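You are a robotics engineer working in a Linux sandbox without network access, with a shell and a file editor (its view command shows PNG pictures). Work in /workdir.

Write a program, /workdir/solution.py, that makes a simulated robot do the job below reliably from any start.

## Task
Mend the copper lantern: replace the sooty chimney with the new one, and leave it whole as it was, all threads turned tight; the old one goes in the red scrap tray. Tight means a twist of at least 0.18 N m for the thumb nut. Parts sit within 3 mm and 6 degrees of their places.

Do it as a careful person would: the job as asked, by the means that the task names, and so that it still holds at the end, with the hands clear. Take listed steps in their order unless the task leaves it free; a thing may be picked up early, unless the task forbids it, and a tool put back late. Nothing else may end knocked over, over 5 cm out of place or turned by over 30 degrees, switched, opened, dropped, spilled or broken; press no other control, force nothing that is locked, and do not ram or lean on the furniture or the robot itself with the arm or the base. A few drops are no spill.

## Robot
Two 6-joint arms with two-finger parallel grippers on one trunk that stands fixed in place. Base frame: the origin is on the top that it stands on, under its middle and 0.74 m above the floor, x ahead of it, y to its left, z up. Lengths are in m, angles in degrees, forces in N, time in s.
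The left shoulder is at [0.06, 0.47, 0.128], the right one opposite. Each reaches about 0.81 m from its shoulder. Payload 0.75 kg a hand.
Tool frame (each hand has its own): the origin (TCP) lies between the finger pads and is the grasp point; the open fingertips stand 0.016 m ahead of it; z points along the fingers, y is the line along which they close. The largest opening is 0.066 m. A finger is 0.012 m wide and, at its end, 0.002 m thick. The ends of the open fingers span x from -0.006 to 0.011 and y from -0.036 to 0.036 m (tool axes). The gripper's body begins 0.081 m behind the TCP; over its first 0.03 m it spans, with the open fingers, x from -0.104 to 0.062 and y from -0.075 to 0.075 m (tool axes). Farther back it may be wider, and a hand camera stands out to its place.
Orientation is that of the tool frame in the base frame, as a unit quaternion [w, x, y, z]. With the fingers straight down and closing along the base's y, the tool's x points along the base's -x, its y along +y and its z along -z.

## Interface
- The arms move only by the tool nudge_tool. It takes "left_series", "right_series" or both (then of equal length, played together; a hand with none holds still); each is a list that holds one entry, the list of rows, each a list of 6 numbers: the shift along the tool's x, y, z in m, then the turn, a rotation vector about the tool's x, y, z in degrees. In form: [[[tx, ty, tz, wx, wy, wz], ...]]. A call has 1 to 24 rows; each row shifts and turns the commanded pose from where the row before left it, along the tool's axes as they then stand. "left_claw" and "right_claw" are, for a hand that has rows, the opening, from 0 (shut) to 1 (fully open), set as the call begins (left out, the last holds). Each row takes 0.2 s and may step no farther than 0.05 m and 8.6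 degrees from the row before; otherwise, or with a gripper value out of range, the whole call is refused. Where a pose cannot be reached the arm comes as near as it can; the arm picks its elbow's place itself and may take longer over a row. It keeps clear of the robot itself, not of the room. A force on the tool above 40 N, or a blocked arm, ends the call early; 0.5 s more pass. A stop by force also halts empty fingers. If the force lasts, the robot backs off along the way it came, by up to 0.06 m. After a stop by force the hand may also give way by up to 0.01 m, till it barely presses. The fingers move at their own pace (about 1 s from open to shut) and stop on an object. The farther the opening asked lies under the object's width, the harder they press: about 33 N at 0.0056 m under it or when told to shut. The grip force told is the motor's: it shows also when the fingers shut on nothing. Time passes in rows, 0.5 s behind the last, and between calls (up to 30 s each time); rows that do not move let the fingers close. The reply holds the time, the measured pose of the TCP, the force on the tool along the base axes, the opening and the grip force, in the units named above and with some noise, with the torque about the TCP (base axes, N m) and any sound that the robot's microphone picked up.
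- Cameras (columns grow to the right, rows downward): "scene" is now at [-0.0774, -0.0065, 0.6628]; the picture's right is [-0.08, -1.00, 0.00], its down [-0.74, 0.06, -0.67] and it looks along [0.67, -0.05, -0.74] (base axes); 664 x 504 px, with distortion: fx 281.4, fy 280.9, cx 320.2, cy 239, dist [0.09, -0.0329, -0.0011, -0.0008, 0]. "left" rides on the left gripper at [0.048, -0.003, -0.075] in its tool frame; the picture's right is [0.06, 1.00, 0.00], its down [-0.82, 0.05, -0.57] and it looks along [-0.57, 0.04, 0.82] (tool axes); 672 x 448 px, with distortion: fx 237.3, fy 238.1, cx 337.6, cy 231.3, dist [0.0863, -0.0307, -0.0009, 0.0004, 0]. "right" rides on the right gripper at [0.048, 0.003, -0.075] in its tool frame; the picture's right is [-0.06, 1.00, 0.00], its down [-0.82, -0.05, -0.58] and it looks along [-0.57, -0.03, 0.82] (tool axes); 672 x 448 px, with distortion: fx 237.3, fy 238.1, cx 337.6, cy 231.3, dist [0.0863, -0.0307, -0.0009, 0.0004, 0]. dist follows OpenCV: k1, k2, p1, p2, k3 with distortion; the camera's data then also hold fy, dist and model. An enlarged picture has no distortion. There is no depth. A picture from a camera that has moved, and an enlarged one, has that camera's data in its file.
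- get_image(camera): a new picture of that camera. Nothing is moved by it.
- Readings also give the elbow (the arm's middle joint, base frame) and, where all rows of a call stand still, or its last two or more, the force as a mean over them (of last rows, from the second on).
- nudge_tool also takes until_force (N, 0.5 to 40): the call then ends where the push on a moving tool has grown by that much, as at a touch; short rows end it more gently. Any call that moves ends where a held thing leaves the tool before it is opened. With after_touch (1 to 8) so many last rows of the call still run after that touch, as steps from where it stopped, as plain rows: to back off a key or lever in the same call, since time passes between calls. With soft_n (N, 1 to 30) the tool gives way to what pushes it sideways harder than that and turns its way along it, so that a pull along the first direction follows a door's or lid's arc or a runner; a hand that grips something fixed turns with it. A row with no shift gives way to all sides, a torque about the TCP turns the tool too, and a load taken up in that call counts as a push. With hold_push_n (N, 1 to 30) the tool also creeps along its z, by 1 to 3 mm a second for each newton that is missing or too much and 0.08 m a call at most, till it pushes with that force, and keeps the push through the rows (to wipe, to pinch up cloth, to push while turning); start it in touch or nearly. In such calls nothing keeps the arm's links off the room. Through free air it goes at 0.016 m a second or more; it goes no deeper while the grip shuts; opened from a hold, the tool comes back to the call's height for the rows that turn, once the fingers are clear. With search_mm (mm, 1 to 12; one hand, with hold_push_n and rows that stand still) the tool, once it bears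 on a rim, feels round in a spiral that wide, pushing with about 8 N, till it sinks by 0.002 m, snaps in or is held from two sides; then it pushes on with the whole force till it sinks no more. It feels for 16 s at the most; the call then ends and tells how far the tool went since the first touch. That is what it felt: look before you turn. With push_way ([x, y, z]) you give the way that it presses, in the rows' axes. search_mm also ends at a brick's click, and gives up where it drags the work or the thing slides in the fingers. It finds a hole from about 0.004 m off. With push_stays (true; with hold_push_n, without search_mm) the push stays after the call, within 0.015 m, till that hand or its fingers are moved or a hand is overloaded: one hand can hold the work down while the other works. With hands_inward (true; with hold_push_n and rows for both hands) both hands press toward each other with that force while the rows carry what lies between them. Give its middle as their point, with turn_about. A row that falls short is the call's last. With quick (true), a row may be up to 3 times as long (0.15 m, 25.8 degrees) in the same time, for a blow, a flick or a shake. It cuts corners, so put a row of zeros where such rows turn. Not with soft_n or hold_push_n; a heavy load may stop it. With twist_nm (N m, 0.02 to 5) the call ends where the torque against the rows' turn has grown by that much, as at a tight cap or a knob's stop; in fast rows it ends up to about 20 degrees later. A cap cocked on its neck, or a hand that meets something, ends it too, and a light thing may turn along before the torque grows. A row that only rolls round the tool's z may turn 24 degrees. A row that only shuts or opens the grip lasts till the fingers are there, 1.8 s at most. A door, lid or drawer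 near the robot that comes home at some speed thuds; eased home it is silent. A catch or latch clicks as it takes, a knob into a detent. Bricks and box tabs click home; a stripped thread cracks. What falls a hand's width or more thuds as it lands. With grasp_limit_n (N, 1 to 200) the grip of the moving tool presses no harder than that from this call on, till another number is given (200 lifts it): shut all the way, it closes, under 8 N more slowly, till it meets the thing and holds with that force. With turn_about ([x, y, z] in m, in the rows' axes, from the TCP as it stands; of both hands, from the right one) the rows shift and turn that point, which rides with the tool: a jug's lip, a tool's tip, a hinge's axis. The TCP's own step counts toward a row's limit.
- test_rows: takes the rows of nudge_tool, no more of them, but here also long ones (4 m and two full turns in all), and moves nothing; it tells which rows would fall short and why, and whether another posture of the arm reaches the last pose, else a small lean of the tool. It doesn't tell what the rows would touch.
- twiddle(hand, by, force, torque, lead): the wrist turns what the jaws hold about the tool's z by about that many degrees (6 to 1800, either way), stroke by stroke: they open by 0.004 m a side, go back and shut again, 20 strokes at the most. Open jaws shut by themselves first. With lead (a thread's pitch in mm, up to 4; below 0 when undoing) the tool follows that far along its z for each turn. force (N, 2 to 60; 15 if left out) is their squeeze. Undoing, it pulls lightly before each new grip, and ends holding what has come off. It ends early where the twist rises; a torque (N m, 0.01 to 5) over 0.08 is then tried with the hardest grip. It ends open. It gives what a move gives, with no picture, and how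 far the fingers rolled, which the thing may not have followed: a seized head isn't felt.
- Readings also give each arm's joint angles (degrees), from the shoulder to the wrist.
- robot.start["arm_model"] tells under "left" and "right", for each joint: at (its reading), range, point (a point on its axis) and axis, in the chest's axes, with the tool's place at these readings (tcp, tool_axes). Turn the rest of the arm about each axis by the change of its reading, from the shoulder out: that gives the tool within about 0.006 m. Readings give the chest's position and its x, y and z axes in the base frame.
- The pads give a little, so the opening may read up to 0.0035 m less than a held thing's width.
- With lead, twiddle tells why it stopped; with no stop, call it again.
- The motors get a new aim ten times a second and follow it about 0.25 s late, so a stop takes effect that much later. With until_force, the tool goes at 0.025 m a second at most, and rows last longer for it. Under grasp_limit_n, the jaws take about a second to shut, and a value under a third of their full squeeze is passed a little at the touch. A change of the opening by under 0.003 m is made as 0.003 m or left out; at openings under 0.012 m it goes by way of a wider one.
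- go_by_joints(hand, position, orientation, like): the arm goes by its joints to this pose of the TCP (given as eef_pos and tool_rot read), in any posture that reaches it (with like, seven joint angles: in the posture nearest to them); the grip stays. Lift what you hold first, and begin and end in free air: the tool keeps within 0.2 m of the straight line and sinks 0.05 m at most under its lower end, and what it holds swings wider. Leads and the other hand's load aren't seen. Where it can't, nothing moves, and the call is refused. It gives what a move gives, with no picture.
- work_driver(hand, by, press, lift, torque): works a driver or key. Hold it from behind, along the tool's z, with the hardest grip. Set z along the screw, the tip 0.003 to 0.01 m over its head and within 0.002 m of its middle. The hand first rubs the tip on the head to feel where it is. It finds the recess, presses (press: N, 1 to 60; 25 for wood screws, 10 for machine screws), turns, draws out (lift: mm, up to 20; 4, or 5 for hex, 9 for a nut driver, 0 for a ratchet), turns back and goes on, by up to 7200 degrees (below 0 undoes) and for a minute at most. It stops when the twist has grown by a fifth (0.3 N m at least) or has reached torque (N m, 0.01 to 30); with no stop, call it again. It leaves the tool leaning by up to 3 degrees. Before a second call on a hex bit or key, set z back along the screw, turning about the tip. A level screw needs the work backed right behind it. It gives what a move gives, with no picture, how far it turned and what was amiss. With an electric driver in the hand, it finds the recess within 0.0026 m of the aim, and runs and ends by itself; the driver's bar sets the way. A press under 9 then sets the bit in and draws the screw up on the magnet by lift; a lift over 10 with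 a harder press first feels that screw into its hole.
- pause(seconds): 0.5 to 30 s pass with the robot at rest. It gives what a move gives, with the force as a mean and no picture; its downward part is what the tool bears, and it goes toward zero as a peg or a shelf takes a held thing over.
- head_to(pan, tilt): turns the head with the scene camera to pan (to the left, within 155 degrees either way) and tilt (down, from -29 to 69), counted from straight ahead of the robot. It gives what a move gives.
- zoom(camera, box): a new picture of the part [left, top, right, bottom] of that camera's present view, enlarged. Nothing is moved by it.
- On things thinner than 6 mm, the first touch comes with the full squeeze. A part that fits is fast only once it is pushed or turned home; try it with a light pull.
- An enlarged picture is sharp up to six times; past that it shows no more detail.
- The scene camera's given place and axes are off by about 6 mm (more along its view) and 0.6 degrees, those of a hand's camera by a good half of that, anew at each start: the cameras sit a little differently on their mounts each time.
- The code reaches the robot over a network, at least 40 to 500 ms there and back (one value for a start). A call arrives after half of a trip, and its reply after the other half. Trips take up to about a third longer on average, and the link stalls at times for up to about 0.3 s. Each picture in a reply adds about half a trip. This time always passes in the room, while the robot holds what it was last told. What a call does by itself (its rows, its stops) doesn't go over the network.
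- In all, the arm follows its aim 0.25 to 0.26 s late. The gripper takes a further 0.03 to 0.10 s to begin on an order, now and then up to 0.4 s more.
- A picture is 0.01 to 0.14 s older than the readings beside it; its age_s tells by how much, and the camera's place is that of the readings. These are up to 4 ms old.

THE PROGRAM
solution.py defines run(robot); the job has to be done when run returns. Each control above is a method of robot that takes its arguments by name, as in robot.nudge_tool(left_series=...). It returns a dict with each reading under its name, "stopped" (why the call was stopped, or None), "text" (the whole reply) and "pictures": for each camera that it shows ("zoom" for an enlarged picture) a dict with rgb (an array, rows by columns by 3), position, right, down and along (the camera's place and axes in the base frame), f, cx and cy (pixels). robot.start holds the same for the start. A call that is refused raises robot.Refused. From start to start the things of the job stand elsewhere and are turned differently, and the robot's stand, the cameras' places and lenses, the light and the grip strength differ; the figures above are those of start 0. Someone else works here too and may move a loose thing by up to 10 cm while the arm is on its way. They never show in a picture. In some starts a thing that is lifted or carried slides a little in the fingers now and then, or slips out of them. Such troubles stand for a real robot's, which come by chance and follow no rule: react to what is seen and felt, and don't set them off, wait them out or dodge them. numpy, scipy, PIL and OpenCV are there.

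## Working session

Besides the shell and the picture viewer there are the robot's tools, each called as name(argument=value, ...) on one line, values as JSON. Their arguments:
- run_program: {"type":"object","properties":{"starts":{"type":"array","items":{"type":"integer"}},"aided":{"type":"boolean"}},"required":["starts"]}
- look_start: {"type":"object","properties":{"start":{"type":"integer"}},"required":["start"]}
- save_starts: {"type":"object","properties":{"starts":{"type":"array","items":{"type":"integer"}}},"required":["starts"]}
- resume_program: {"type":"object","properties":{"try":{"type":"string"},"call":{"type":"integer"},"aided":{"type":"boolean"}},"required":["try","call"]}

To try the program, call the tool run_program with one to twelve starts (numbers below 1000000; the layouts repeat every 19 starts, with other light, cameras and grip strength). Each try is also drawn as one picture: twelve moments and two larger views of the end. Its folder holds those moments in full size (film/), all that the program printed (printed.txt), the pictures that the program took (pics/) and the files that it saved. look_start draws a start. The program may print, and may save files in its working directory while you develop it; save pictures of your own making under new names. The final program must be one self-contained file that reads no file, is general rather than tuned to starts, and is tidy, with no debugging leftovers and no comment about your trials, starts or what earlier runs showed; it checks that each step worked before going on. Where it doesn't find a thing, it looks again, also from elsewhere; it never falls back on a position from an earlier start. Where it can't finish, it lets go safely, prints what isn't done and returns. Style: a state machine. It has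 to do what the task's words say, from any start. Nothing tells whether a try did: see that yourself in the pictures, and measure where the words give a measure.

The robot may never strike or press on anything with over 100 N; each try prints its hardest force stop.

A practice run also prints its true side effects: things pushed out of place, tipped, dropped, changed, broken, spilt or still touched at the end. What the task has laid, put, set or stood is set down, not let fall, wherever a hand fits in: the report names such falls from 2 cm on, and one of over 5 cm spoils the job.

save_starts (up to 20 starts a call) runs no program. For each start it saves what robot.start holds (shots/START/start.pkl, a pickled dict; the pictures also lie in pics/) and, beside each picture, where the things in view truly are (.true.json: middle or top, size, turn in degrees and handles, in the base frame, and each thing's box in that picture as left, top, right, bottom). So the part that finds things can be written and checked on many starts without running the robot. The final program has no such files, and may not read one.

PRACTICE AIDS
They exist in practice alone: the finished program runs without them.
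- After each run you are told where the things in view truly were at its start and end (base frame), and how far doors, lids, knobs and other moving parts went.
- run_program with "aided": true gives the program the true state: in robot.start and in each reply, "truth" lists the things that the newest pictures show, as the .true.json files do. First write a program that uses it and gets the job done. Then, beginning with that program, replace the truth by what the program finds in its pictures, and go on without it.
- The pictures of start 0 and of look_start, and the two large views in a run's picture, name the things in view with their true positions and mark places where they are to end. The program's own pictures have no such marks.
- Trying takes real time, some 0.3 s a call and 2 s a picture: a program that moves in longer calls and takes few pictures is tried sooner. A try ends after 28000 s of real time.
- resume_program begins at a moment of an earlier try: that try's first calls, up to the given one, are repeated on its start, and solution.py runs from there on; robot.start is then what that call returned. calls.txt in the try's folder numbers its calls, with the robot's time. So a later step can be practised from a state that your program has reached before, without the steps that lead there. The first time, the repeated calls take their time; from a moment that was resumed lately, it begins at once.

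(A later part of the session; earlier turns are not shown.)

```bash
cd /workdir && cat src/f_hand.py
```

```text
from e_world import *
# ----------------------------------------------------------------------------
# A hand: it looks, finds its way, picks, places and turns nuts
# ----------------------------------------------------------------------------

PITCH, THREAD, LEDGE = 1 * MM, 6 * MM, 5 * MM
STROKE = 300 * DEG
SNUG, TIGHT, FULL_TWIST = 0.06, 0.19, 0.235
WRIST_STIFFNESS = 0.18 / DEG


class Hand(Arm):
    known = True

    def __init__(self, robot, name, world):
        super().__init__(robot, name)
        self.world, self.held, self.other = world, None, None
        self.camera = Camera(robot, name)
        self.given = self.mount = inv(self.read) @ self.camera.lens.pose
        self.free_twists = []

    @property
    def pose(self):
        return self.tool

    # Looking

    def fingers(self, tool, width, shapes=FINGERS):
        return [(shapes[side], tool @ pose([0, side * width / 2, 0])) for side in (-1, 1)]

    @property
    def lens(self):
        self.camera.lens.pose = self.tool @ self.mount
        return self.camera.lens

    def picture(self, points, margin):
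        view = self.camera.picture(points, margin, self.lens)
        self.given, view.pose = inv(self.read) @ view.pose, self.tool @ self.mount
        return view

    def calibrate(self):
        """Finds where the camera sits on the hand from the fingertips in its picture."""
        edges = self.fingers(self.tool, self.width, FINGER_EDGES)
        view = self.picture(np.vstack([apply(T, shape.points) for shape, T in edges]), 8 * MM)
        view.pose = self.tool @ self.given
        motion, share = view.fit(edges, [], self.tool, [4 * MM] * 3 + [0.3 * DEG] * 3, search=10 * MM)
        if share < SEEN:
            raise Trouble("the hand's camera does not show the fingertips")
        self.mount = inv(self.tool) @ inv(motion) @ view.pose

    def look(self, part, search=4 * MM):
        """Measures a standing part, the lantern if it stands in that, and what the hand holds."""
        world = self.world
        base = part.base or part
        group = world.group(base)
        view = self.picture(np.vstack([p.points for p in group + [self.held] if p]), search + 4 * MM)
        if self.held:
            self.fit_held(view)
        if world.cowl in group:
            group = [p for p in group if p.shape is not CHIMNEY]
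        rods_hidden = self.held is world.yoke and self.above_seat(self.held) > 2 * LEDGE
        share = self.fit_group(view, group, search, may_turn=not rods_hidden)
        if share > SEEN and not rods_hidden:
            share = self.fit_group(view, [p for p in group if p is base or not (p.play or p is part)], 2 * MM)
        if part is not base and share > SEEN:
            T, share = self.fit_part(view, part, part.pose, [2 * MM] * 3 + [0.5 * DEG, (0.5 if part.round else 3) * DEG, 3 * DEG], 6 * MM)
            part.put(inv(base.pose) @ T, base)
        if share < SEEN:
            part.doubted = True
            raise Trouble(f"the {part.name} is not where it was")
        if self.seated(part):
            part.put(part.nearest_seat(), base)
            base.put(shifted(base.pose, (T - part.pose)[:3, 3] * FLAT))

    def fit_group(self, view, group, search, may_turn=True):
        """Fits parts as one body, trying several turns. Gives the share of their edges that were found."""
        others = self.world.shapes(without=group) + self.fingers(self.tool, self.width)
        tilt_by = (0.7 * DEG + search * 1.5) * (1 if group[0] is self.world.foot else 0.3)
        spread = [search, search, 1.5 * MM + search / 6, tilt_by, tilt_by, (1 * DEG + search * 4) * may_turn]
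        if group[0] is self.world.tray:
            spread[2:5] = 0, 0, 0
        frame = pose(np.mean([apply(p.pose, p.shape.middle) for p in group], 0))
        turns = (-3, 0, 3) if may_turn and search > 6 * MM and not group[0].round else (0,)
        fits = []
        for turn in (0, 10, 20) if group[0].shape is NUT else turns:
            guess = frame @ upright([0, 0, 0], turn * DEG) @ inv(frame)
            motion, share = view.fit([(p.shape, guess @ p.pose) for p in group], others, frame, spread, search)
            fits.append((motion @ guess, share))
        motion, share = max(fits, key=lambda fit: fit[1])
        if share > SEEN:
            self.adopt(group[0], motion)
            view.pose = self.tool @ self.mount
        return share

    def adopt(self, part, motion):
        """As the part stands level at a known height, the rest of its fitted motion is the hand's error."""
        seen = inv(self.tool) @ motion @ part.pose
        self.correct(seen[:3, 3], gap(motion @ part.pose, levelled(part.pose, motion))[2:5])
        part.put(levelled(part.pose, self.tool @ seen @ inv(part.pose)))

    def fit_part(self, view, part, frame, spread, search):
        """Fits one part alone, a nut from several turns and the yoke from several tilts. Gives its pose and share."""
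        others = self.world.shapes(without=[part]) + self.fingers(self.tool, self.width)
        fits = []
        for turn in (0, -10, 10) if part.shape in (NUT, YOKE) else (0,):
            guess = part.pose @ pose(axes=rot(turn * DEG * np.eye(3)[2 if part.round else 1]))
            motion, share = view.fit([(part.shape, guess)], others, frame, spread, search)
            fits.append((motion @ guess, share - 0.03 * (turn != 0)))
        return max(fits, key=lambda fit: fit[1])

    def fit_held(self, view):
        part = self.held
        spread = [2 * MM, 0.5 * MM, 2 * MM, 1 * DEG, 3 * DEG, (5 if part.shape is NUT else 1) * DEG]
        T, share = self.fit_part(view, part, self.tool @ PINCH, spread, 6 * MM)
        if share > SEEN:
            part.put(inv(self.tool) @ T, self)

    # Finding its way

    def outward(self, place):
        return bearing(place[:3, 3] - self.chain.shoulder)

    def body(self, joints, width):
        tool, points, axes = self.chain.links(joints)
        along = unit(points[4] - points[2])
        forearm = pose(points[2], np.array([np.cross(axes[4], along), axes[4], along]).T)
        return [(PALM, tool), (FOREARM, forearm)] + self.fingers(tool, width)

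    def obstacles(self, part):
        """All that is in the way of the hand while it handles that part."""
        things = self.world.shapes(self.world.group(part) if part else ())
        robot = [(MAST, np.eye(4)), (ARM_BASE, pose(self.chain.shoulder * FLAT))]
        return things + robot + self.other.body(self.other.joints, self.other.width)

    def room(self, joints, obstacles, width):
        body = self.body(joints, width)
        if self.held:
            body.append((self.held.shape, body[0][1] @ self.held.local))
        return clearance(body, obstacles)

    def travel(self, target, opening=None):
        """Goes to a pose by a way that keeps clear of everything known."""
        self.move_on()
        start, end, obstacles = self.joints, self.joints_for(target, near=False), self.obstacles(self.held)
        width = max(self.width, opening or 0)
        levers = np.array([0.5, 0.5, 0.35, 0.2, 0.2, 0.08])
        rooms = [self.room(joints, obstacles, width) for joints in (start, end)]
        if rooms[1] < 2 * MM:
            raise Trouble("there is no room for the hand")

        def clear(a, b, wanted):
            length, gone = norm(levers * (b - a)), 0.0
            while gone < length:
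                joints = a + (b - a) * gone / length
                needed = min([wanted] + [room - 1.5 * MM + 6 * wanted * norm(levers * (joints - tip))
                                         for room, tip in zip(rooms, (start, end))])
                room = self.room(joints, obstacles, width)
                if room < needed:
                    return False
                gone += max(room - needed, 6 * MM)
            return True

        def stops(tool, joints):
            """The posture itself and others above and beside it."""
            out = unit((tool[:3, 3] - self.chain.shoulder) * FLAT)
            side = np.cross(UP, out)
            found = [joints]
            for up in (0.01, 0.04, 0.08, 0.13, 0.19, 0.25):
                for back, left in ((0, 0), (0.05, 0), (0.13, 0), (0.02, 0.06), (0.02, -0.06), (0.04, 0.13), (0.04, -0.13)):
                    place = tool[:3, 3] + up * UP - back * out + left * side
                    tries = (self.chain.inverse(pose(place, rot(-side * lean * DEG) @ tool[:3, :3])) for lean in (0, 12, 25))
                    found += [joints for joints in tries if joints is not None][:1]
            return found

        for wanted in (25 * MM, 14 * MM, 7 * MM):
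            route = [end] if clear(start, end, wanted) else None
            if route is None:
                firsts = [joints for joints in stops(self.tool, start) if clear(start, joints, wanted)]
                lasts = [joints for joints in stops(target, end) if clear(end, joints, wanted)]
                routes = sorted(([a, b, end] for a in firsts for b in lasts),
                                key=lambda r: sum(norm(levers * (q - p)) for p, q in zip([start] + r, r)))
                route = next((r for r in routes[::max(1, len(routes) // 80)] if clear(r[0], r[1], wanted)), None)
            if route:
                for last, joints in zip([start] + route, route):
                    if joints is not last:
                        self.sweep(joints, opening=opening)
                return
        raise Trouble("there is no clear way")

    def stance(self, part, place, lean, lift):
        """The cost and the yaw of the best way to grip, with that lean, a part that is at place.

        The camera faces outward if it can, but toward the lantern to put a nut on, so that it sees the rod.
        """
        obstacles = self.obstacles(part)
        options = []
        for yaw in np.arange(0, 360, 10 if part.round and tilt(place) < 0.5 else 180) * DEG:
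            tool = place @ part.grasp(yaw, lean)
            tools = [shifted(tool, 6 * MM * UP), shifted(tool, (lift + 14 * MM) * UP), self.hover(part, tool)]
            spare = min(self.chain.spare_reach(T) for T in tools)
            turn = abs(wrap(bearing(np.cross(tool[:3, 1], UP)) - self.outward(place)))
            if (12 if self.held else 18) * MM < spare < 0.35 and turn < 155 * DEG:
                if part.shape is NUT and self.held and lift:
                    turn = abs(wrap(bearing(-tool[:3, 0]) - bearing((self.world.foot.pose - place)[:3, 3]))) + 0.3 * turn
                options.append((0.2 * turn + 0.04 / spare, yaw, tools))
        best = (np.inf, 0.0)
        for cost, yaw, tools in sorted(options, key=lambda option: option[0]):
            if cost > best[0]:
                break
            room = FAR
            for joints in (self.chain.inverse(T) for T in tools):
                if room > 4 * MM:
                    room = 0 if joints is None else min(room, clearance(self.body(joints, part.opening), obstacles))
            if room > 4 * MM:
                best = min(best, (cost + max(0.0, 0.03 / room - 1.5), yaw))
        return best

    def hover(self, part, tool, above=15 * MM):
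        """The pose behind a grasp in which the fingertips stand that far above the part."""
        return tool @ pose([0, 0, -max(min(part.shape.top - part.grip, 1.7 * part.width), 8 * MM) - 2 * MM - above])

    # Picking and placing

    def creep(self, target, step=2.5 * MM, firm=3.5 * MM):
        """Inches up or down the vertical through the target. True if it got there, False if something bears."""
        way = np.sign(target[2, 3] - self.tool[2, 3])
        ahead = 0.0
        for _ in range(60):
            before, height = self.joints, self.tool[2, 3]
            left = way * (target[2, 3] - height)
            if left < 0.8 * MM:
                return True
            asked = ahead + min(step if ahead == 0 else step / 2, left)
            self.inch(pose([*target[:2, 3], height + way * asked], target))
            ahead = asked - way * (self.tool[2, 3] - height)
            if ahead > firm or (way < 0 and ahead > 1.5 * MM and self.force[2] > 9):
                break
            if ahead < 0.5 * asked:
                self.learn(before)
                ahead = 0.0
        return False

    def shut(self, part, squeeze):
        self.relax(4, opening=0, grasp_limit_n=squeeze)
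        if not self.feels(part):
            raise Trouble(f"the fingers missed the {part.name}")

    def feels(self, part):
        return abs(self.width + 0.5 * MM - part.width) < 3 * MM

    def above_seat(self, part):
        """How far the highest side of a part is above its seat."""
        miss = inv(self.world.foot.pose @ part.seat) @ part.pose
        return miss[2, 3] + (np.sin(tilt(miss)) * part.width / 2 if part.round else abs(miss[2, 0]) * ROD_X * MM)

    def seated(self, part):
        """Whether a part is in its place in the lantern, a nut anywhere on its thread."""
        return (part.base is self.world.foot and norm(gap(part.seat, part.local)[:2]) < 5 * MM
                and self.above_seat(part) < 3.3 * MM + THREAD * (part.shape is NUT))

    def seize(self, part, grasp):
        """Closes in on a part by sight and grips it; grasp() is the pose for that."""
        self.travel(self.hover(part, grasp()), part.opening)
        self.look(part, 20 * MM)
        self.settle(self.hover(part, grasp(), 3 * MM), 1.2 * MM, 2 * MM, 4)
        self.look(part)
        self.settle(grasp() @ pose([0, 0, -2 * MM]), 1.5 * MM, 3 * MM, 2)
        self.settle(grasp(), 0.8 * MM, 1 * MM, 3)
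        self.shut(part, part.squeeze)

    def at_rod(self, place):
        """The pose for gripping the nearer rod of a lantern at place, low down so that a pull does not tip it."""
        off = wrap(self.outward(place) - bearing(place[:3, 0]), np.pi)
        rod = upright(place[:3, 3], self.outward(place) - off) @ pose([-ROD_X * MM, 0, 0])
        return rod @ self.world.foot.grasp(np.clip(off, -35 * DEG, 35 * DEG), 75 * DEG)

    def pull(self, goal):
        """Draws the lantern, which is too heavy to lift, over the board to goal."""
        foot = self.world.foot
        step = inv(foot.pose) @ goal
        self.seize(foot, lambda: self.at_rod(foot.pose))
        self.slide(step)
        self.release(foot)

    def push(self, goal):
        """Pushes the lantern over the board to goal, with both open fingertips against its foot."""
        foot = self.world.foot
        way = gap(np.eye(4), inv(foot.pose) @ goal)
        step = upright(way[:3], np.clip(way[5], -10 * DEG, 10 * DEG))
        touch = upright([0, 0, 0], bearing(step[:3, 3])) @ pose([-58 * MM, 0, 26 * MM], fingers_down(0, 58 * DEG)) @ inv(PINCH)
        back = -unit(step[:3, 3])
        self.travel(foot.pose @ shifted(touch, 30 * MM * back + 15 * MM * UP), WIDEST)
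        self.look(foot, 25 * MM)
        self.settle(foot.pose @ shifted(touch, 6 * MM * back), 2 * MM, 2 * MM, 4)
        self.glide(foot.pose @ touch)
        self.slide(step)
        self.glide(shifted(self.tool, 30 * MM * foot.pose[:3, :3] @ back + 15 * MM * UP))

    def slide(self, step):
        """Takes the lantern along by step, a motion in its own frame. What the load does to the joints is not kept."""
        foot = self.world.foot
        sag, play = self.sag.copy(), self.play.copy()
        start, target = self.tool, foot.pose @ step @ inv(foot.pose) @ self.tool
        for share in (0.1, 0.2, 0.35, 0.55, 0.8, 1, 1):
            if norm(gap(self.tool, target)[:2]) > 5 * MM:
                self.glide(between(start, target, share), 5 * MM)
        self.sag, self.play = sag, play
        foot.put(levelled(foot.pose, self.tool @ inv(start)))
        self.relax()

    def pick(self, part, yaw, lean):
        spins = part.round and tilt(part.pose) < 0.5
        first = bearing(part.pose[:3, 1])
        self.seize(part, lambda: part.pose @ part.grasp(yaw + (first - bearing(part.pose[:3, 1])) * spins, lean))
        start, guided = self.tool, part.base is self.world.foot
        height = self.above_seat(part) if guided else part.lift
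        part.put(inv(start) @ part.pose, self)
        self.held = part
        if guided:
            self.creep(shifted(start, max(part.entry - height + 3 * MM, 3 * MM) * UP), 3.5 * MM, 7 * MM)
            self.look(self.world.foot, 6 * MM)
            if self.above_seat(part) < (height + part.entry) / 2 + 1 * MM:
                self.creep(start)
                self.let_go(shifted(part.seat, height * UP), self.world.foot)
                raise Trouble(f"the {part.name} does not come off")
        self.settle(shifted(start, max(part.lift - height + 10 * MM, 10 * MM) * UP), 3 * MM, 2.5 * MM, 4)

    def place(self, goal, yaw, base=None):
        """Sets the held part down at goal, a pose on base, with the hand turned by yaw in the goal's frame."""
        part, foot = self.held, self.world.foot

        def tool(height):
            grasp = inv(part.local)
            spin = yaw - bearing(np.cross(grasp[:3, 1], UP))
            spin -= 0 if part.round else wrap(spin, np.pi)
            return shifted((base.pose if base else np.eye(4)) @ goal @ upright([0, 0, 0], spin) @ grasp, height * UP)

        self.travel(tool((part.lift if base else 0) + 14 * MM))
        if base is foot:
            self.look(foot, 15 * MM)
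            self.insert(tool)
            self.let_go(upright((inv(foot.pose) @ part.pose)[:3, 3] * FLAT + goal[2, 3] * UP + THREAD * (part.shape is NUT) * UP), foot)
            return
        if base and self.lens.shows(base.points).mean() > 0.75:
            self.look(base, 25 * MM)
        else:
            self.fit_held(self.picture(part.points, 10 * MM))
        if base:
            self.settle(tool(part.lift + 8 * MM), 4 * MM, 7 * MM, 2)
            self.glide(tool(12 * MM))
        if self.creep(tool(-14 * MM)) or self.tool[2, 3] > tool(12 * MM)[2, 3]:
            raise Trouble(f"the {part.name} does not touch down where it should")
        floor = (base.pose @ goal if base else goal)[2, 3]
        self.let_go(upright([*part.pose[:2, 3], floor], bearing(part.pose[:3, 0])), None)

    def insert(self, tool):
        """Lowers the held part into its seat, feeling around if it meets a rim; tool(height) is the pose for that.

        The yoke has a second, narrower rim to pass: the ledge where the threads end.
        """
        part, foot = self.held, self.world.foot
        rest = THREAD * (part.shape is NUT)
        rim, last_rim, misses = part.entry, LEDGE if part.shape is YOKE else part.entry, Counter()
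        if part.lift > part.entry:
            self.settle(tool(part.lift + 5 * MM), 1.2 * MM, 3 * MM, 4)
            self.settle(tool(part.entry + 10 * MM), 2 * MM, 4 * MM, 2)
        while misses[rim] < 14:
            radius = np.sqrt(max(misses[rim] - 0.5, 0)) * (1.2 if rim == part.entry else 0.5) * MM
            aside = foot.pose[:3, :3] @ (rot(UP * 2.4 * misses[rim])[:, 0] * [radius, 0.55 * radius, 0])
            self.settle(shifted(tool(rim + 4 * MM), aside), 0.8 * MM, 1.5 * MM, 4)
            self.look(foot)
            self.settle(shifted(tool(rim + 2.5 * MM), aside), 0.35 * MM, 1 * MM, 5)
            self.creep(shifted(tool(rim - 2 * MM), aside), 1.5 * MM)
            self.creep(shifted(tool(rest - 4 * MM), aside))
            self.look(foot)
            if self.above_seat(part) < rest + 0.45 * (last_rim - rest):
                return
            rim = last_rim if self.above_seat(part) < 2 * last_rim else part.entry
            misses[rim] += 1
            self.creep(shifted(self.tool, 3 * MM * UP), 3.5 * MM, 7 * MM)
        raise Trouble(f"the {part.name} does not go into its place")

    def let_go(self, local, base):
        """Notes where the held part now stands and releases it."""
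        part, self.held = self.held, None
        part.put(local, base)
        self.relax()
        self.release(part)

    def release(self, part):
        self.relax(opening=part.opening)
        self.glide(self.hover(part, self.tool))

    def back_off(self):
        """Gets clear after a mishap, keeping hold of a part that is still between the fingers."""
        self.take(self.robot.pause(seconds=0.5))
        if self.held and not self.feels(self.held):
            self.held.put(None)
            self.held = None
        self.jump(self.joints)
        if not self.held:
            self.relax(opening=max(self.width + 10 * MM * (self.squeeze > 3), 30 * MM))
        rise = min(0.25 - self.tool[2, 3], 40 * MM + (self.held.lift if self.held else 0))
        for way in (UP if self.held else -self.tool[:3, 2], unit(UP - unit(self.tool[:3, 3] - self.chain.shoulder))):
            target = shifted(self.tool, rise * way)
            if rise > 0 and self.chain.inverse(target) is not None:
                self.glide(target, 8 * MM)
                break

    def unload(self):
        """Lowers a part that is still held onto whatever is under it, and lets go."""
        if self.held:
            self.creep(pose(self.tool[:3, 3] * FLAT, self.tool), 5 * MM, 6 * MM)
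            self.let_go(self.held.pose, None)

    # Turning nuts

    def at_nut(self, nut, turn=0.0, firm=False):
        """The pose for gripping a nut on its rod: on the wrist's axis for long strokes, mid-pad for firm ones."""
        tool = pose(nut.pose[:3, 3] + nut.grip * UP, fingers_down(self.outward(nut.pose) + turn)) @ inv(PINCH)
        return tool if firm else tool @ pose([PINCH[0, 3], 0, -1 * MM])

    def visit(self, nut):
        self.travel(self.hover(nut, self.at_nut(nut)), nut.opening)
        self.look(nut, 15 * MM)
        self.settle(self.hover(nut, self.at_nut(nut), 0), 1.5 * MM, 2 * MM, 3)
        self.look(nut)

    def grip_nut(self, nut, turn, squeeze, firm=False):
        """Rolls the open fingers round the nut to that turn, centres them on it by sight and shuts them."""
        self.roll(self.joints_for(self.at_nut(nut, turn))[5] - self.joints[5])
        T, share = self.fit_part(self.picture(nut.points, 12 * MM), nut, nut.pose, [3 * MM, 3 * MM, 0, 0, 0, 5 * DEG], 7 * MM)
        if share < SEEN:
            raise Trouble("the thumb nut is not between the fingers")
        foot = self.world.foot
        foot.put(shifted(foot.pose, (T - nut.pose)[:3, 3] * FLAT))
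        self.settle(self.at_nut(nut, turn, firm), 0.8 * MM, 1.2 * MM, 4)
        self.shut(nut, squeeze)

    def turn_nut(self, nut, angle, firm=False):
        """Turns the gripped nut clockwise by angle. Gives the twist against that, with the wrist's friction."""
        if firm:
            start, count = self.chain.forward(self.aim) @ PINCH, int(np.ceil(abs(angle) / (7 * DEG)))
            self.send([self.chain.inverse(start @ upright([0, 0, 0], angle * (k + 1) / count) @ inv(PINCH)) for k in range(count)])
        else:
            self.roll(angle)
        height = min(self.above_seat(nut) - PITCH * angle / (2 * np.pi), THREAD)
        nut.put(nut.seat @ upright(height * UP, bearing(nut.local[:3, 0]) - angle), nut.base)
        return np.sign(angle) * (self.torque[2] + WRIST_STIFFNESS * (self.aim[5] - self.joints[5])) / 2

    def unscrew(self, nut):
        """Turns a nut up to the end of its thread."""
        self.visit(nut)
        height = self.above_seat(nut)
        if height < 2 * MM:
            height = 0.0
            self.grip_nut(nut, -30 * DEG, 60, firm=True)
            self.turn_nut(nut, -60 * DEG, firm=True)
            self.relax(opening=nut.opening)
        for _ in range(max(2, int(np.ceil((THREAD + 0.6 * PITCH - height) / PITCH * 2 * np.pi / STROKE)))):
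            self.grip_nut(nut, -STROKE / 2, 12)
            self.turn_nut(nut, -STROKE)
            self.relax(opening=nut.opening)
        self.leave(nut)

    def run_down(self, nut):
        """Turns a nut down with a light grip. It stops short of the yoke, which would rock under a single nut."""
        self.visit(nut)
        height = self.above_seat(nut)
        way = THREAD if height > THREAD - 1.3 * MM else height - 0.8 * MM
        for _ in range(round(way / PITCH * 2 * np.pi / STROKE)):
            self.grip_nut(nut, STROKE / 2, 12)
            self.inch(shifted(self.tool, -0.7 * MM * UP))
            self.turn_nut(nut, STROKE / 2 - 6 * DEG)
            self.free_twists.append(self.turn_nut(nut, 6 * DEG))
            self.turn_nut(nut, STROKE / 2)
            self.relax(opening=nut.opening)
        self.leave(nut)
        if self.above_seat(nut) > THREAD - 1.3 * MM:
            raise Trouble("a thumb nut does not take on its thread")

    def tighten(self, nut):
        """Turns a nut on with a firm grip until it takes the full twist or slips in the fingers. Gives the twist reached."""
        self.visit(nut)
        for _ in range(24):
            self.grip_nut(nut, 30 * DEG, 60, firm=True)
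            twists, turned, done = [SNUG], 0, False
            while turned < 60 and not done:
                step = 8 if max(twists[-2:]) < SNUG else 3
                twists.append(self.turn_nut(nut, step * DEG, firm=True) - np.median(self.free_twists))
                turned += step
                slips = max(twists) > 0.8 * TIGHT and twists[-1] < 0.6 * max(twists)
                done = slips or np.mean(twists[-2:]) > FULL_TWIST
            self.relax()
            self.relax(opening=nut.opening)
            if done:
                break
        self.leave(nut)
        return max(twists)

    def leave(self, nut):
        self.glide(self.hover(nut, self.tool))
        self.roll(self.joints_for(self.at_nut(nut))[5] - self.joints[5])
        self.look(nut, 8 * MM)
```

```bash
cd /workdir && cat src/d_arm.py src/e_world.py
```

```text
from c_vision import *
# ----------------------------------------------------------------------------
# The arms
# ----------------------------------------------------------------------------

JOINTS = [0, 1, 3, 4, 5, 6]
WIDEST = 66 * MM
LEAST_ELBOW = 20 * DEG
USUAL_SAG = np.radians([0, 1.0, 0.9, 0, -0.1, 0])

# How far the joints may truly be off their readings (variances): throughout, and from posture to posture.
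LASTING_ERROR = np.diag(np.radians([0, 0.6, 0.7, 2.5, 2.2, 1.7]) ** 2)
PASSING_ERROR = np.diag(np.radians([0, 0.15, 0.15, 0.4, 0.4, 0.4]) ** 2)


class Trouble(Exception):
    """A step did not work out."""


class Chain:
    """The kinematics of one arm whose joints are off their readings by offsets."""

    def __init__(self, start, name):
        model, chest = start["arm_model"][name], np.array(start["chest position"])
        self.rest, self.offsets = np.radians(model["at"])[JOINTS], np.zeros(6)
        self.low, self.high = (np.radians(model["range"])[JOINTS] + [2 * DEG, -2 * DEG]).T
        self.low[2] = LEAST_ELBOW
        self.points = np.array(model["point"])[JOINTS] + chest
        self.axes = unit(np.array(model["axis"])[JOINTS])
        self.tool = pose(model["tcp"] + chest, Rotation.from_matrix(np.array(model["tool_axes"]).T).as_matrix())
        self.shoulder, elbow, wrist = self.points[[1, 2, 4]]
        self.lengths = norm(elbow - self.shoulder), norm(wrist - elbow)
        self.wrist = apply(inv(self.tool), wrist)
        self.zero = self.rest[:3] - self.angles_to(wrist)

    def angles_to(self, wrist):
        way, (a, b) = wrist - self.shoulder, self.lengths
        d = norm(way)
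        return np.array([self.axes[0, 2] * bearing(way),
                         np.arccos(way[2] / d) - np.arccos((a * a + d * d - b * b) / (2 * a * d)),
                         np.arccos((d * d - a * a - b * b) / (2 * a * b))])

    def links(self, joints):
        """The tool's pose, and a point on each joint's axis and its direction."""
        T, points, axes = np.eye(4), [], []
        for point, axis, angle in zip(self.points, self.axes, joints + self.offsets - self.rest):
            points.append(apply(T, point))
            axes.append(T[:3, :3] @ axis)
            turn = rot(axis * angle)
            T = T @ pose(point - turn @ point, turn)
        return T @ self.tool, np.array(points), np.array(axes)

    def forward(self, joints):
        return self.links(joints)[0]

    def jacobian(self, joints, point=(0, 0, 0)):
        T, points, axes = self.links(joints)
        return np.vstack([np.cross(axes, apply(T, point) - points).T, axes.T])

    def spare_reach(self, target):
        return sum(self.lengths) - norm(apply(target, self.wrist) - self.shoulder)

    def inverse(self, target, like=None):
        """The joints that reach the target with the elbow up, and with the wrist bent the same way as in like; or None."""
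        if not 0 < self.spare_reach(target) < 0.48:
            return None
        joints = np.r_[self.zero + self.angles_to(apply(target, self.wrist)), 0, 0, 0]
        straight, _, axes = self.links(joints - self.offsets)
        signs = np.sign(np.einsum("ij,ji->i", axes[3:], straight[:3, [2, 1, 2]]))
        joints[3:] = signs * Rotation.from_matrix(straight[:3, :3].T @ target[:3, :3]).as_euler("ZYZ")
        if abs(joints[3]) > 110 * DEG if like is None else like[4] < 0:
            joints[3:] = wrap(joints[3:] * [1, -1, 1] + [np.pi, 0, np.pi])
        joints -= self.offsets
        joints += np.linalg.lstsq(self.jacobian(joints), gap(self.forward(joints), target), rcond=1e-3)[0]
        return joints if np.all((joints > self.low) & (joints < self.high)) else None


class Arm:
    """Drives one arm. Each joint rests within its play of aim + sag; both are learnt as it moves."""

    def __init__(self, robot, name):
        self.robot, self.name = robot, name
        self.motors, self.chain = Chain(robot.start, name), Chain(robot.start, name)
        self.take(robot.start)
        self.aim = self.joints - USUAL_SAG
        self.sag = USUAL_SAG.copy()
        self.play = np.radians([0.3, 0.55, 0.3, 0.1, 0.1, 0.3])
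        self.errors = self.next_errors = np.zeros(6), LASTING_ERROR

    def take(self, reply):
        self.reply = reply
        joints = np.radians(reply[self.name + "_joint angles"])[JOINTS]
        miss = reply[self.name + "_eef_pos"] - self.motors.forward(joints)[:3, 3]
        rate = self.motors.jacobian(joints)[:3]
        self.joints = joints + rate.T @ np.linalg.solve(rate @ rate.T + 0.005 * np.eye(3), miss)
        self.read = self.motors.forward(self.joints)
        self.width, self.squeeze = reply[self.name + "_grip_width"], reply[self.name + "_gripper_force"]
        self.force = np.array(reply[self.name + "_contact_force"])
        self.torque = np.array(reply[self.name + "_wrist_torque"])

    @property
    def tool(self):
        return self.chain.forward(self.joints)

    def correct(self, point, miss):
        """Sets the joints' offsets so that a point that rides with the tool rises and tilts by miss (a Kalman step)."""
        mean, doubt = self.errors
        rates = self.chain.jacobian(self.joints, point)[2:5]
        gain = rates.T @ np.linalg.inv(rates @ (doubt + PASSING_ERROR) @ rates.T)
        step = gain @ (miss + rates @ (self.chain.offsets - mean))
        self.chain.offsets = mean + (doubt + PASSING_ERROR) @ step
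        self.next_errors = mean + doubt @ step, doubt - doubt @ gain @ rates @ doubt + 0.03 * PASSING_ERROR

    def move_on(self):
        """Keeps what the last correction in this posture says about the lasting offsets, and drops the rest."""
        self.errors = self.next_errors
        self.chain.offsets = self.errors[0]

    def joints_for(self, tool, near=True):
        joints = self.chain.inverse(tool, self.joints if near else None)
        if joints is None:
            raise Trouble("a pose is out of reach")
        return joints

    def send(self, aims, opening=None, **options):
        """Commands these joint angles, one row each."""
        if opening is not None:
            options[self.name + "_claw"] = float(np.clip(opening / WIDEST, 0, 1))
        for first in range(0, len(aims), 24):
            batch = [self.aim] + list(aims[first:first + 24])
            poses = [self.motors.forward(joints) for joints in batch]
            steps = [inv(a) @ b for a, b in zip(poses, poses[1:])]
            options[self.name + "_series"] = [[np.r_[step[:3, 3], rotvec(step) / DEG].tolist() for step in steps]]
            self.take(self.robot.nudge_tool(**options))
            self.aim = batch[-1]
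            if self.reply["stopped"]:
                self.aim = self.joints.copy()
                raise Trouble(self.reply["stopped"])
            if "out of reach" in self.reply["text"]:
                self.aim = self.joints - self.sag
                raise Trouble("the arm fell short of a pose")

    def jump(self, joints):
        """Commands a posture that is close by outright, so that the aim is known whatever it was."""
        read = self.motors.forward(joints)
        x, y, z, w = Rotation.from_matrix(read[:3, :3]).as_quat()
        self.take(self.robot.go_by_joints(hand=self.name, position=read[:3, 3].tolist(), orientation=[w, x, y, z],
                                          like=np.insert(joints / DEG, 2, 0).tolist()))
        self.aim, self.sag = joints, USUAL_SAG.copy()

    def learn(self, before):
        moved, lag = self.joints - before, self.joints - self.aim
        share = 0.0 if abs(moved).max() > 5 * DEG else 0.35
        for j in range(6):
            way = np.sign(moved[j]) if abs(moved[j]) > 0.12 * DEG else np.sign(self.sag[j] - lag[j])
            extra = way * (self.sag[j] - lag[j]) - self.play[j]
            if abs(moved[j]) > 0.12 * DEG or extra > 0:
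                self.sag[j] -= 0.7 * (1 - share) * way * extra
                self.play[j] = np.clip(self.play[j] + 0.7 * share * extra, 0, 2 * DEG)

    def follow(self, track, **options):
        """Leads the joints along a track of close postures, each aimed at from the far side of its play."""
        before = last = self.joints
        aims = [self.aim]
        for joints in track:
            way = np.sign(joints - last)
            aims.append(np.where(abs(joints - last) > 1e-6, joints - self.sag + way * self.play, aims[-1]))
            last = joints
        self.send(aims[1:], **options)
        self.learn(before)

    def sweep(self, joints, speed=0.035, **options):
        """Goes to a posture, all joints together. Rows cannot lead through a straight wrist, so it jumps past that."""
        start, way = self.joints, joints - self.joints
        if start[4] * joints[4] < 0:
            before, after = np.clip((abs(start[4]) + np.array([-8, 8]) * DEG) / abs(way[4]), 0, 1)
            self.sweep(start + before * way, speed, **options)
            self.jump(start + after * way)
            way = joints - self.joints
        rates = [self.chain.jacobian(self.joints + part * way) @ way for part in np.linspace(0, 1, 5)]
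        rows = max(max(norm(rate[:3]) / speed, norm(rate[3:]) / (6.5 * DEG)) for rate in rates)
        self.follow([self.joints + part * way for part in eased(rows)], **options)

    def glide(self, target, speed=0.012, **options):
        """Goes to a pose in a straight line."""
        start = self.tool
        way = gap(start, target)
        rows = max(norm(way[:3]) / speed, norm(way[3:]) / (5 * DEG))
        self.follow([self.joints_for(between(start, target, share)) for share in eased(rows)], **options)

    def inch(self, target):
        """One small move toward the target, leaving alone the joints that need not move."""
        weights = np.array([1 / (0.2 * MM)] * 2 + [1 / (0.4 * MM)] + [1 / (0.5 * DEG)] * 3)
        jacobian = weights[:, None] * self.chain.jacobian(self.joints)
        miss = weights * gap(self.tool, target)
        free = np.ones(6, bool)
        for _ in range(2):
            step, part = np.zeros(6), jacobian[:, free]
            step[free] = np.linalg.solve(part.T @ part + np.eye(free.sum()) / (1.5 * DEG) ** 2, part.T @ miss)
            free &= np.abs(step) > 0.03 * DEG
        aim = np.where(step != 0, self.joints + step - self.sag + np.sign(step) * self.play, self.aim)
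        self.send([self.aim + 0.7 * (aim - self.aim), aim])

    def settle(self, target, across=0.6 * MM, along=1.0 * MM, tries=8):
        """Closes in on a pose in free air, to within these distances across and along the vertical."""
        for _ in range(tries):
            miss = gap(self.tool, target)
            if norm(miss[:2]) < across and abs(miss[2]) < along and norm(miss[3:]) < 0.8 * DEG:
                return
            before = self.joints
            if norm(miss[:3]) > 6 * MM or norm(miss[3:]) > 3 * DEG:
                self.glide(target)
            else:
                self.inch(target)
                self.learn(before)

    def relax(self, rows=2, **options):
        """Stays, with each joint's aim in the middle of its play so that the tool presses on nothing."""
        self.send([self.joints - self.sag] * rows, **options)

    def roll(self, angle, rate=20 * DEG, **options):
        count = int(np.ceil(abs(angle) / rate))
        self.send([self.aim + np.eye(6)[5] * angle * (k + 1) / count for k in range(count)], **options)


def eased(rows):
    """Shares of a way that takes about that many rows at full speed, starting and ending gently."""
    speeds = np.r_[0.4, np.ones(max(int(np.ceil(rows - 1)), 0)), 0.5, 0.15]
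    return np.cumsum(speeds) / speeds.sum()
from d_arm import *
# ----------------------------------------------------------------------------
# What is where
# ----------------------------------------------------------------------------

BOARD_TOP, TRAY_FLOOR = 10 * MM, 4 * MM
SEEN = 0.57
PINCH = pose([3 * MM, 0, 14 * MM])

# Colours as a View's tones less those of the grey board: the middle, and how far they spread.
COPPER = (-0.1, 0.80, 0.72), (0.90, 0.25, 0.25)
RED = (-0.2, 1.12, 0.48), (0.80, 0.40, 0.17)
BRASS = (0.0, 0.33, 0.87), (0.90, 0.20, 0.30)
AMBER = (0.0, 0.22, 0.47), (0.30, 0.14, 0.27)
GLASS = (0.8, -0.14, -0.08), (0.35, 0.14, 0.12)
SOOT = (-0.85, 0.28, 0.22), (0.95, 0.34, 0.24)


class Part:
    """A thing on the board. A lantern part has a seat on the foot, with play mm to the sides; it is guided over the
    last entry mm down to that and is clear of it lift mm higher. It is gripped grip mm above its underside, where it
    is width mm wide."""

    doubted = False

    def __init__(self, name, shape, colour, seat=(0, 0), play=0, entry=0, lift=0, grip=0, width=0, squeeze=15, round_=True):
        self.name, self.shape, self.colour, self.squeeze, self.round = name, shape, colour, squeeze, round_
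        self.seat = pose([seat[0] * MM, 0, seat[1] * MM])
        self.play, self.entry, self.lift, self.grip, self.width = np.array([play, entry, lift, grip, width]) * MM
        self.opening = min(max(self.width + 13 * MM, 30 * MM), WIDEST)
        self.base, self.local = None, None

    @property
    def known(self):
        return self.local is not None and (self.base is None or self.base.known)

    @property
    def pose(self):
        return self.local if self.base is None else self.base.pose @ self.local

    @property
    def points(self):
        return apply(self.pose, self.shape.points)

    def put(self, local, base=None):
        """Notes that the part has this pose on base (the foot or a hand) or stands free."""
        self.local, self.base, self.doubted = local, base, False

    def nearest_seat(self):
        """The pose on the foot that is nearest to the noted one, of those that the part can have in its seat."""
        miss = gap(self.seat, self.local)
        if self.shape is NUT:
            return self.seat @ upright(miss[2] * UP, miss[5])
        return shifted(self.seat, np.clip(miss[:3], -self.play, self.play) * FLAT)

    def grasp(self, yaw, lean):
        """The tool's pose in the part's frame."""
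        return pose([0, 0, self.grip], fingers_down(yaw, lean)) @ pose([0, 0, 10 * MM * np.sin(lean) ** 2]) @ inv(PINCH)

    def rests(self):
        """The poses in which the part can rest on a level top, with its middle over the origin."""
        yaws = np.arange(0, 180, 15) * DEG
        turns = [rot(UP * yaw) for yaw in ([0] if self.round else yaws)]
        if self.shape in (CHIMNEY, GLOBE):
            turns += [rot(UP * yaw) @ rot([0, np.pi / 2, 0]) for yaw in yaws]
        return [pose(-turn @ self.shape.middle * FLAT - (self.shape.points @ turn[2]).min() * UP, turn) for turn in turns]


class World:
    def __init__(self):
        self.board = None
        self.foot = Part("lantern", FOOT, COPPER, grip=60, width=5.4, squeeze=60, round_=False)
        self.tray = Part("scrap tray", TRAY, RED, round_=False)
        self.new = Part("new chimney", CHIMNEY, GLASS, (0, 38), play=3, entry=10, lift=26, grip=58, width=30)
        self.old = Part("sooty chimney", CHIMNEY, SOOT, (0, 38), play=3, entry=10, lift=26, grip=58, width=30)
        self.globe = Part("globe", GLOBE, AMBER, (0, 38), play=2, entry=10, lift=72, grip=70, width=57)
        self.cowl = Part("cowl", COWL, COPPER, (0, 122), play=3.5, entry=6, lift=6, grip=20, width=44)
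        self.yoke = Part("yoke", YOKE, BRASS, (0, 162), entry=16, lift=16, grip=3, width=20, squeeze=25, round_=False)
        self.nuts = [Part("thumb nut", NUT, BRASS, (x, 167), entry=11, lift=11, grip=7, width=25, squeeze=25)
                     for x in (-ROD_X, ROD_X)]
        self.parts = [self.foot, self.tray, self.new, self.old, self.globe, self.cowl, self.yoke] + self.nuts
        for part in self.parts[3:]:
            part.put(part.seat, self.foot)

    def group(self, base):
        """A thing with all that stands on it."""
        return [base] + [part for part in self.parts if part.base is base]

    def shapes(self, without=()):
        return [(part.shape, part.pose) for part in self.parts if part.known and part not in without]

    def inset(self, place):
        """How far a place lies within the board's edges."""
        return (BOARD_SIZE / 2 - abs(apply(inv(self.board), place)[:2])).min()

    def level(self, place):
        """The height at which a thing rests at that place."""
        return BOARD_TOP + TRAY_FLOOR if self.in_tray(place) else BOARD_TOP * (self.inset(place) > -10 * MM)

    def in_tray(self, place):
        return self.tray.known and np.all(abs(apply(inv(self.tray.pose), place)[:2]) < TRAY.points.max(0)[:2] - 8 * MM)

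    @property
    def scrapped(self):
        return self.old.known and self.old.base is None and self.in_tray(apply(self.old.pose, CHIMNEY.middle))


def clearance(movers, obstacles):
    """The least distance between two lists of (shape, pose), and from the first down to the board."""
    least = FAR
    for shape, T in movers:
        middle = apply(T, shape.middle)
        least = min(least, (shape.points @ T[2, :3]).min() + T[2, 3] - BOARD_TOP + 6 * MM)
        for other, U in obstacles:
            if norm(apply(U, other.middle) - middle) < shape.radius + other.radius + least:
                least = min(least, other.distance(apply(inv(U) @ T, shape.points)),
                            shape.distance(apply(inv(T) @ U, other.points)))
    return least


def levelled(T, motion):
    """The pose T, moved only by the level shift and the turn about the vertical that are in motion."""
    return upright([*(motion @ T)[:2, 3], T[2, 3]], rotvec(motion)[2]) @ pose(axes=T)


def find_board(view):
    """The pose of the board: the grey oblong with the most wood around it, or None."""
    pitch = 5 * MM
    places = (grid(1.2, 1.6, pitch) + [0.35, 0, BOARD_TOP]).reshape(241, 321, 3)
    warmth = cv2.remap(view.tones[..., 2].copy(), view.project(places).astype(np.float32), None, cv2.INTER_LINEAR)
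    cells = grid(0.76, 0.76, pitch)
    found = []
    for yaw in np.arange(0, 180, 2) * DEG:
        inset = (BOARD_SIZE / 2 - abs(cells @ rot(UP * yaw))[:, :2]).min(1).reshape(153, 153)
        inside, around = (inset > 0) & (inset < 40 * MM), (inset < 0) & (inset > -20 * MM)
        score = cv2.filter2D(warmth, -1, around / around.sum() - inside / inside.sum(), borderType=cv2.BORDER_CONSTANT)
        found.append((score.max(), upright(places.reshape(-1, 3)[score.argmax()], yaw)))
    score, board = max(found, key=lambda f: f[0])
    return board if score > 0.12 else None


class Search:
    """Looks over the whole board with one camera."""

    def __init__(self, world, camera, cover=()):
        self.world, self.camera, self.cover = world, camera, list(cover)
        self.view = camera.picture(apply(world.board, BOARD.points), 70 * MM)
        self.tones = self.view.tones - self.view.tone_at(apply(world.board, grid(*BOARD_SIZE * 0.9, 20 * MM)))

    def patches(self, part, others):
        """Where the part's colour shows, and where other things would hide it."""
        middle, spread = part.colour
        hidden = self.view.silhouette([thing for thing in others if thing[0] is not TRAY or part.colour is COPPER])
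        return ((((self.tones - middle) / spread) ** 2).sum(2) < 1).astype(np.uint8) * (1 - hidden), hidden

    def misses(self, part):
        """Whether the part's place is in plain view and the part is not there."""
        coloured, hidden = self.patches(part, self.world.shapes(without=[part]) + self.cover)
        inside = self.view.silhouette([(part.shape, part.pose)])
        if (inside * hidden).sum() >= 0.4 * inside.sum() or not self.view.shows(part.points).all():
            return False
        score, T = self.view.match((coloured + 0.3 * hidden).astype(np.float32), part.shape, part.pose)
        return score < 0.2 or norm(gap(part.pose, T)[:2]) > 20 * MM

    def guesses(self, part, others):
        """Poses in which the part would explain a patch of its colour, with how well; the best first."""
        view = self.view
        coloured, hidden = self.patches(part, others)
        likeness = (coloured + 0.3 * hidden).astype(np.float32)
        height = BOARD_TOP + min(part.shape.middle[2], 30 * MM)
        places = []
        for mask in (coloured * view.silhouette([(BOARD, self.world.board)]), coloured):
            _, _, stats, centres = cv2.connectedComponentsWithStats(cv2.morphologyEx(mask, cv2.MORPH_OPEN, np.ones((3, 3))))
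            for place in view.on_level(centres[1 + np.argsort(-stats[1:, cv2.CC_STAT_AREA])[:6]], height):
                if self.world.inset(place) > -0.12 and all(norm(place - other) > 10 * MM for other in places):
                    places.append(place)
        found = [view.match(likeness, part.shape, shifted(rest, place * FLAT + self.world.level(place) * UP))
                 for place in places for rest in part.rests()]
        return sorted((f for f in found if f[0] > 0.25), key=lambda f: -f[0])

    def find(self, part):
        """Notes where the part is and gives True, if it is in sight."""
        group = self.world.group(part)
        others = self.world.shapes(without=group) + self.cover
        shown = [(part.shape, np.eye(4))] + [(p.shape, p.local) for p in group[1:] if p.shape is not CHIMNEY]
        guesses = self.guesses(part, others)
        for _ in range(3):
            if not guesses:
                break
            best, place = guesses[0]
            here = [norm(apply(T - place, part.shape.middle)) < 30 * MM for _, T in guesses]
            view = self.camera.picture(apply(place, part.shape.points), 25 * MM)
            fits = []
            for score, T in (guess for guess, near in zip(guesses, here) if near and guess[0] > 0.75 * best):
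                turn = 0 if part.round and tilt(T) < 0.1 else 8 * DEG
                motion, share = view.fit([(shape, T @ local) for shape, local in shown], others,
                                         pose(apply(T, part.shape.middle)), [8 * MM, 8 * MM, 0, 0.3 * DEG, 0.3 * DEG, turn], 8 * MM, 1)
                fits.append((share, score, levelled(T, motion)))
            share, _, T = max(fits, key=lambda fit: fit[0] + fit[1])
            if share > SEEN - 0.1 * (part.colour in (GLASS, AMBER)):
                part.put(T)
                return True
            guesses = [guess for guess, near in zip(guesses, here) if not near]
        return False
```

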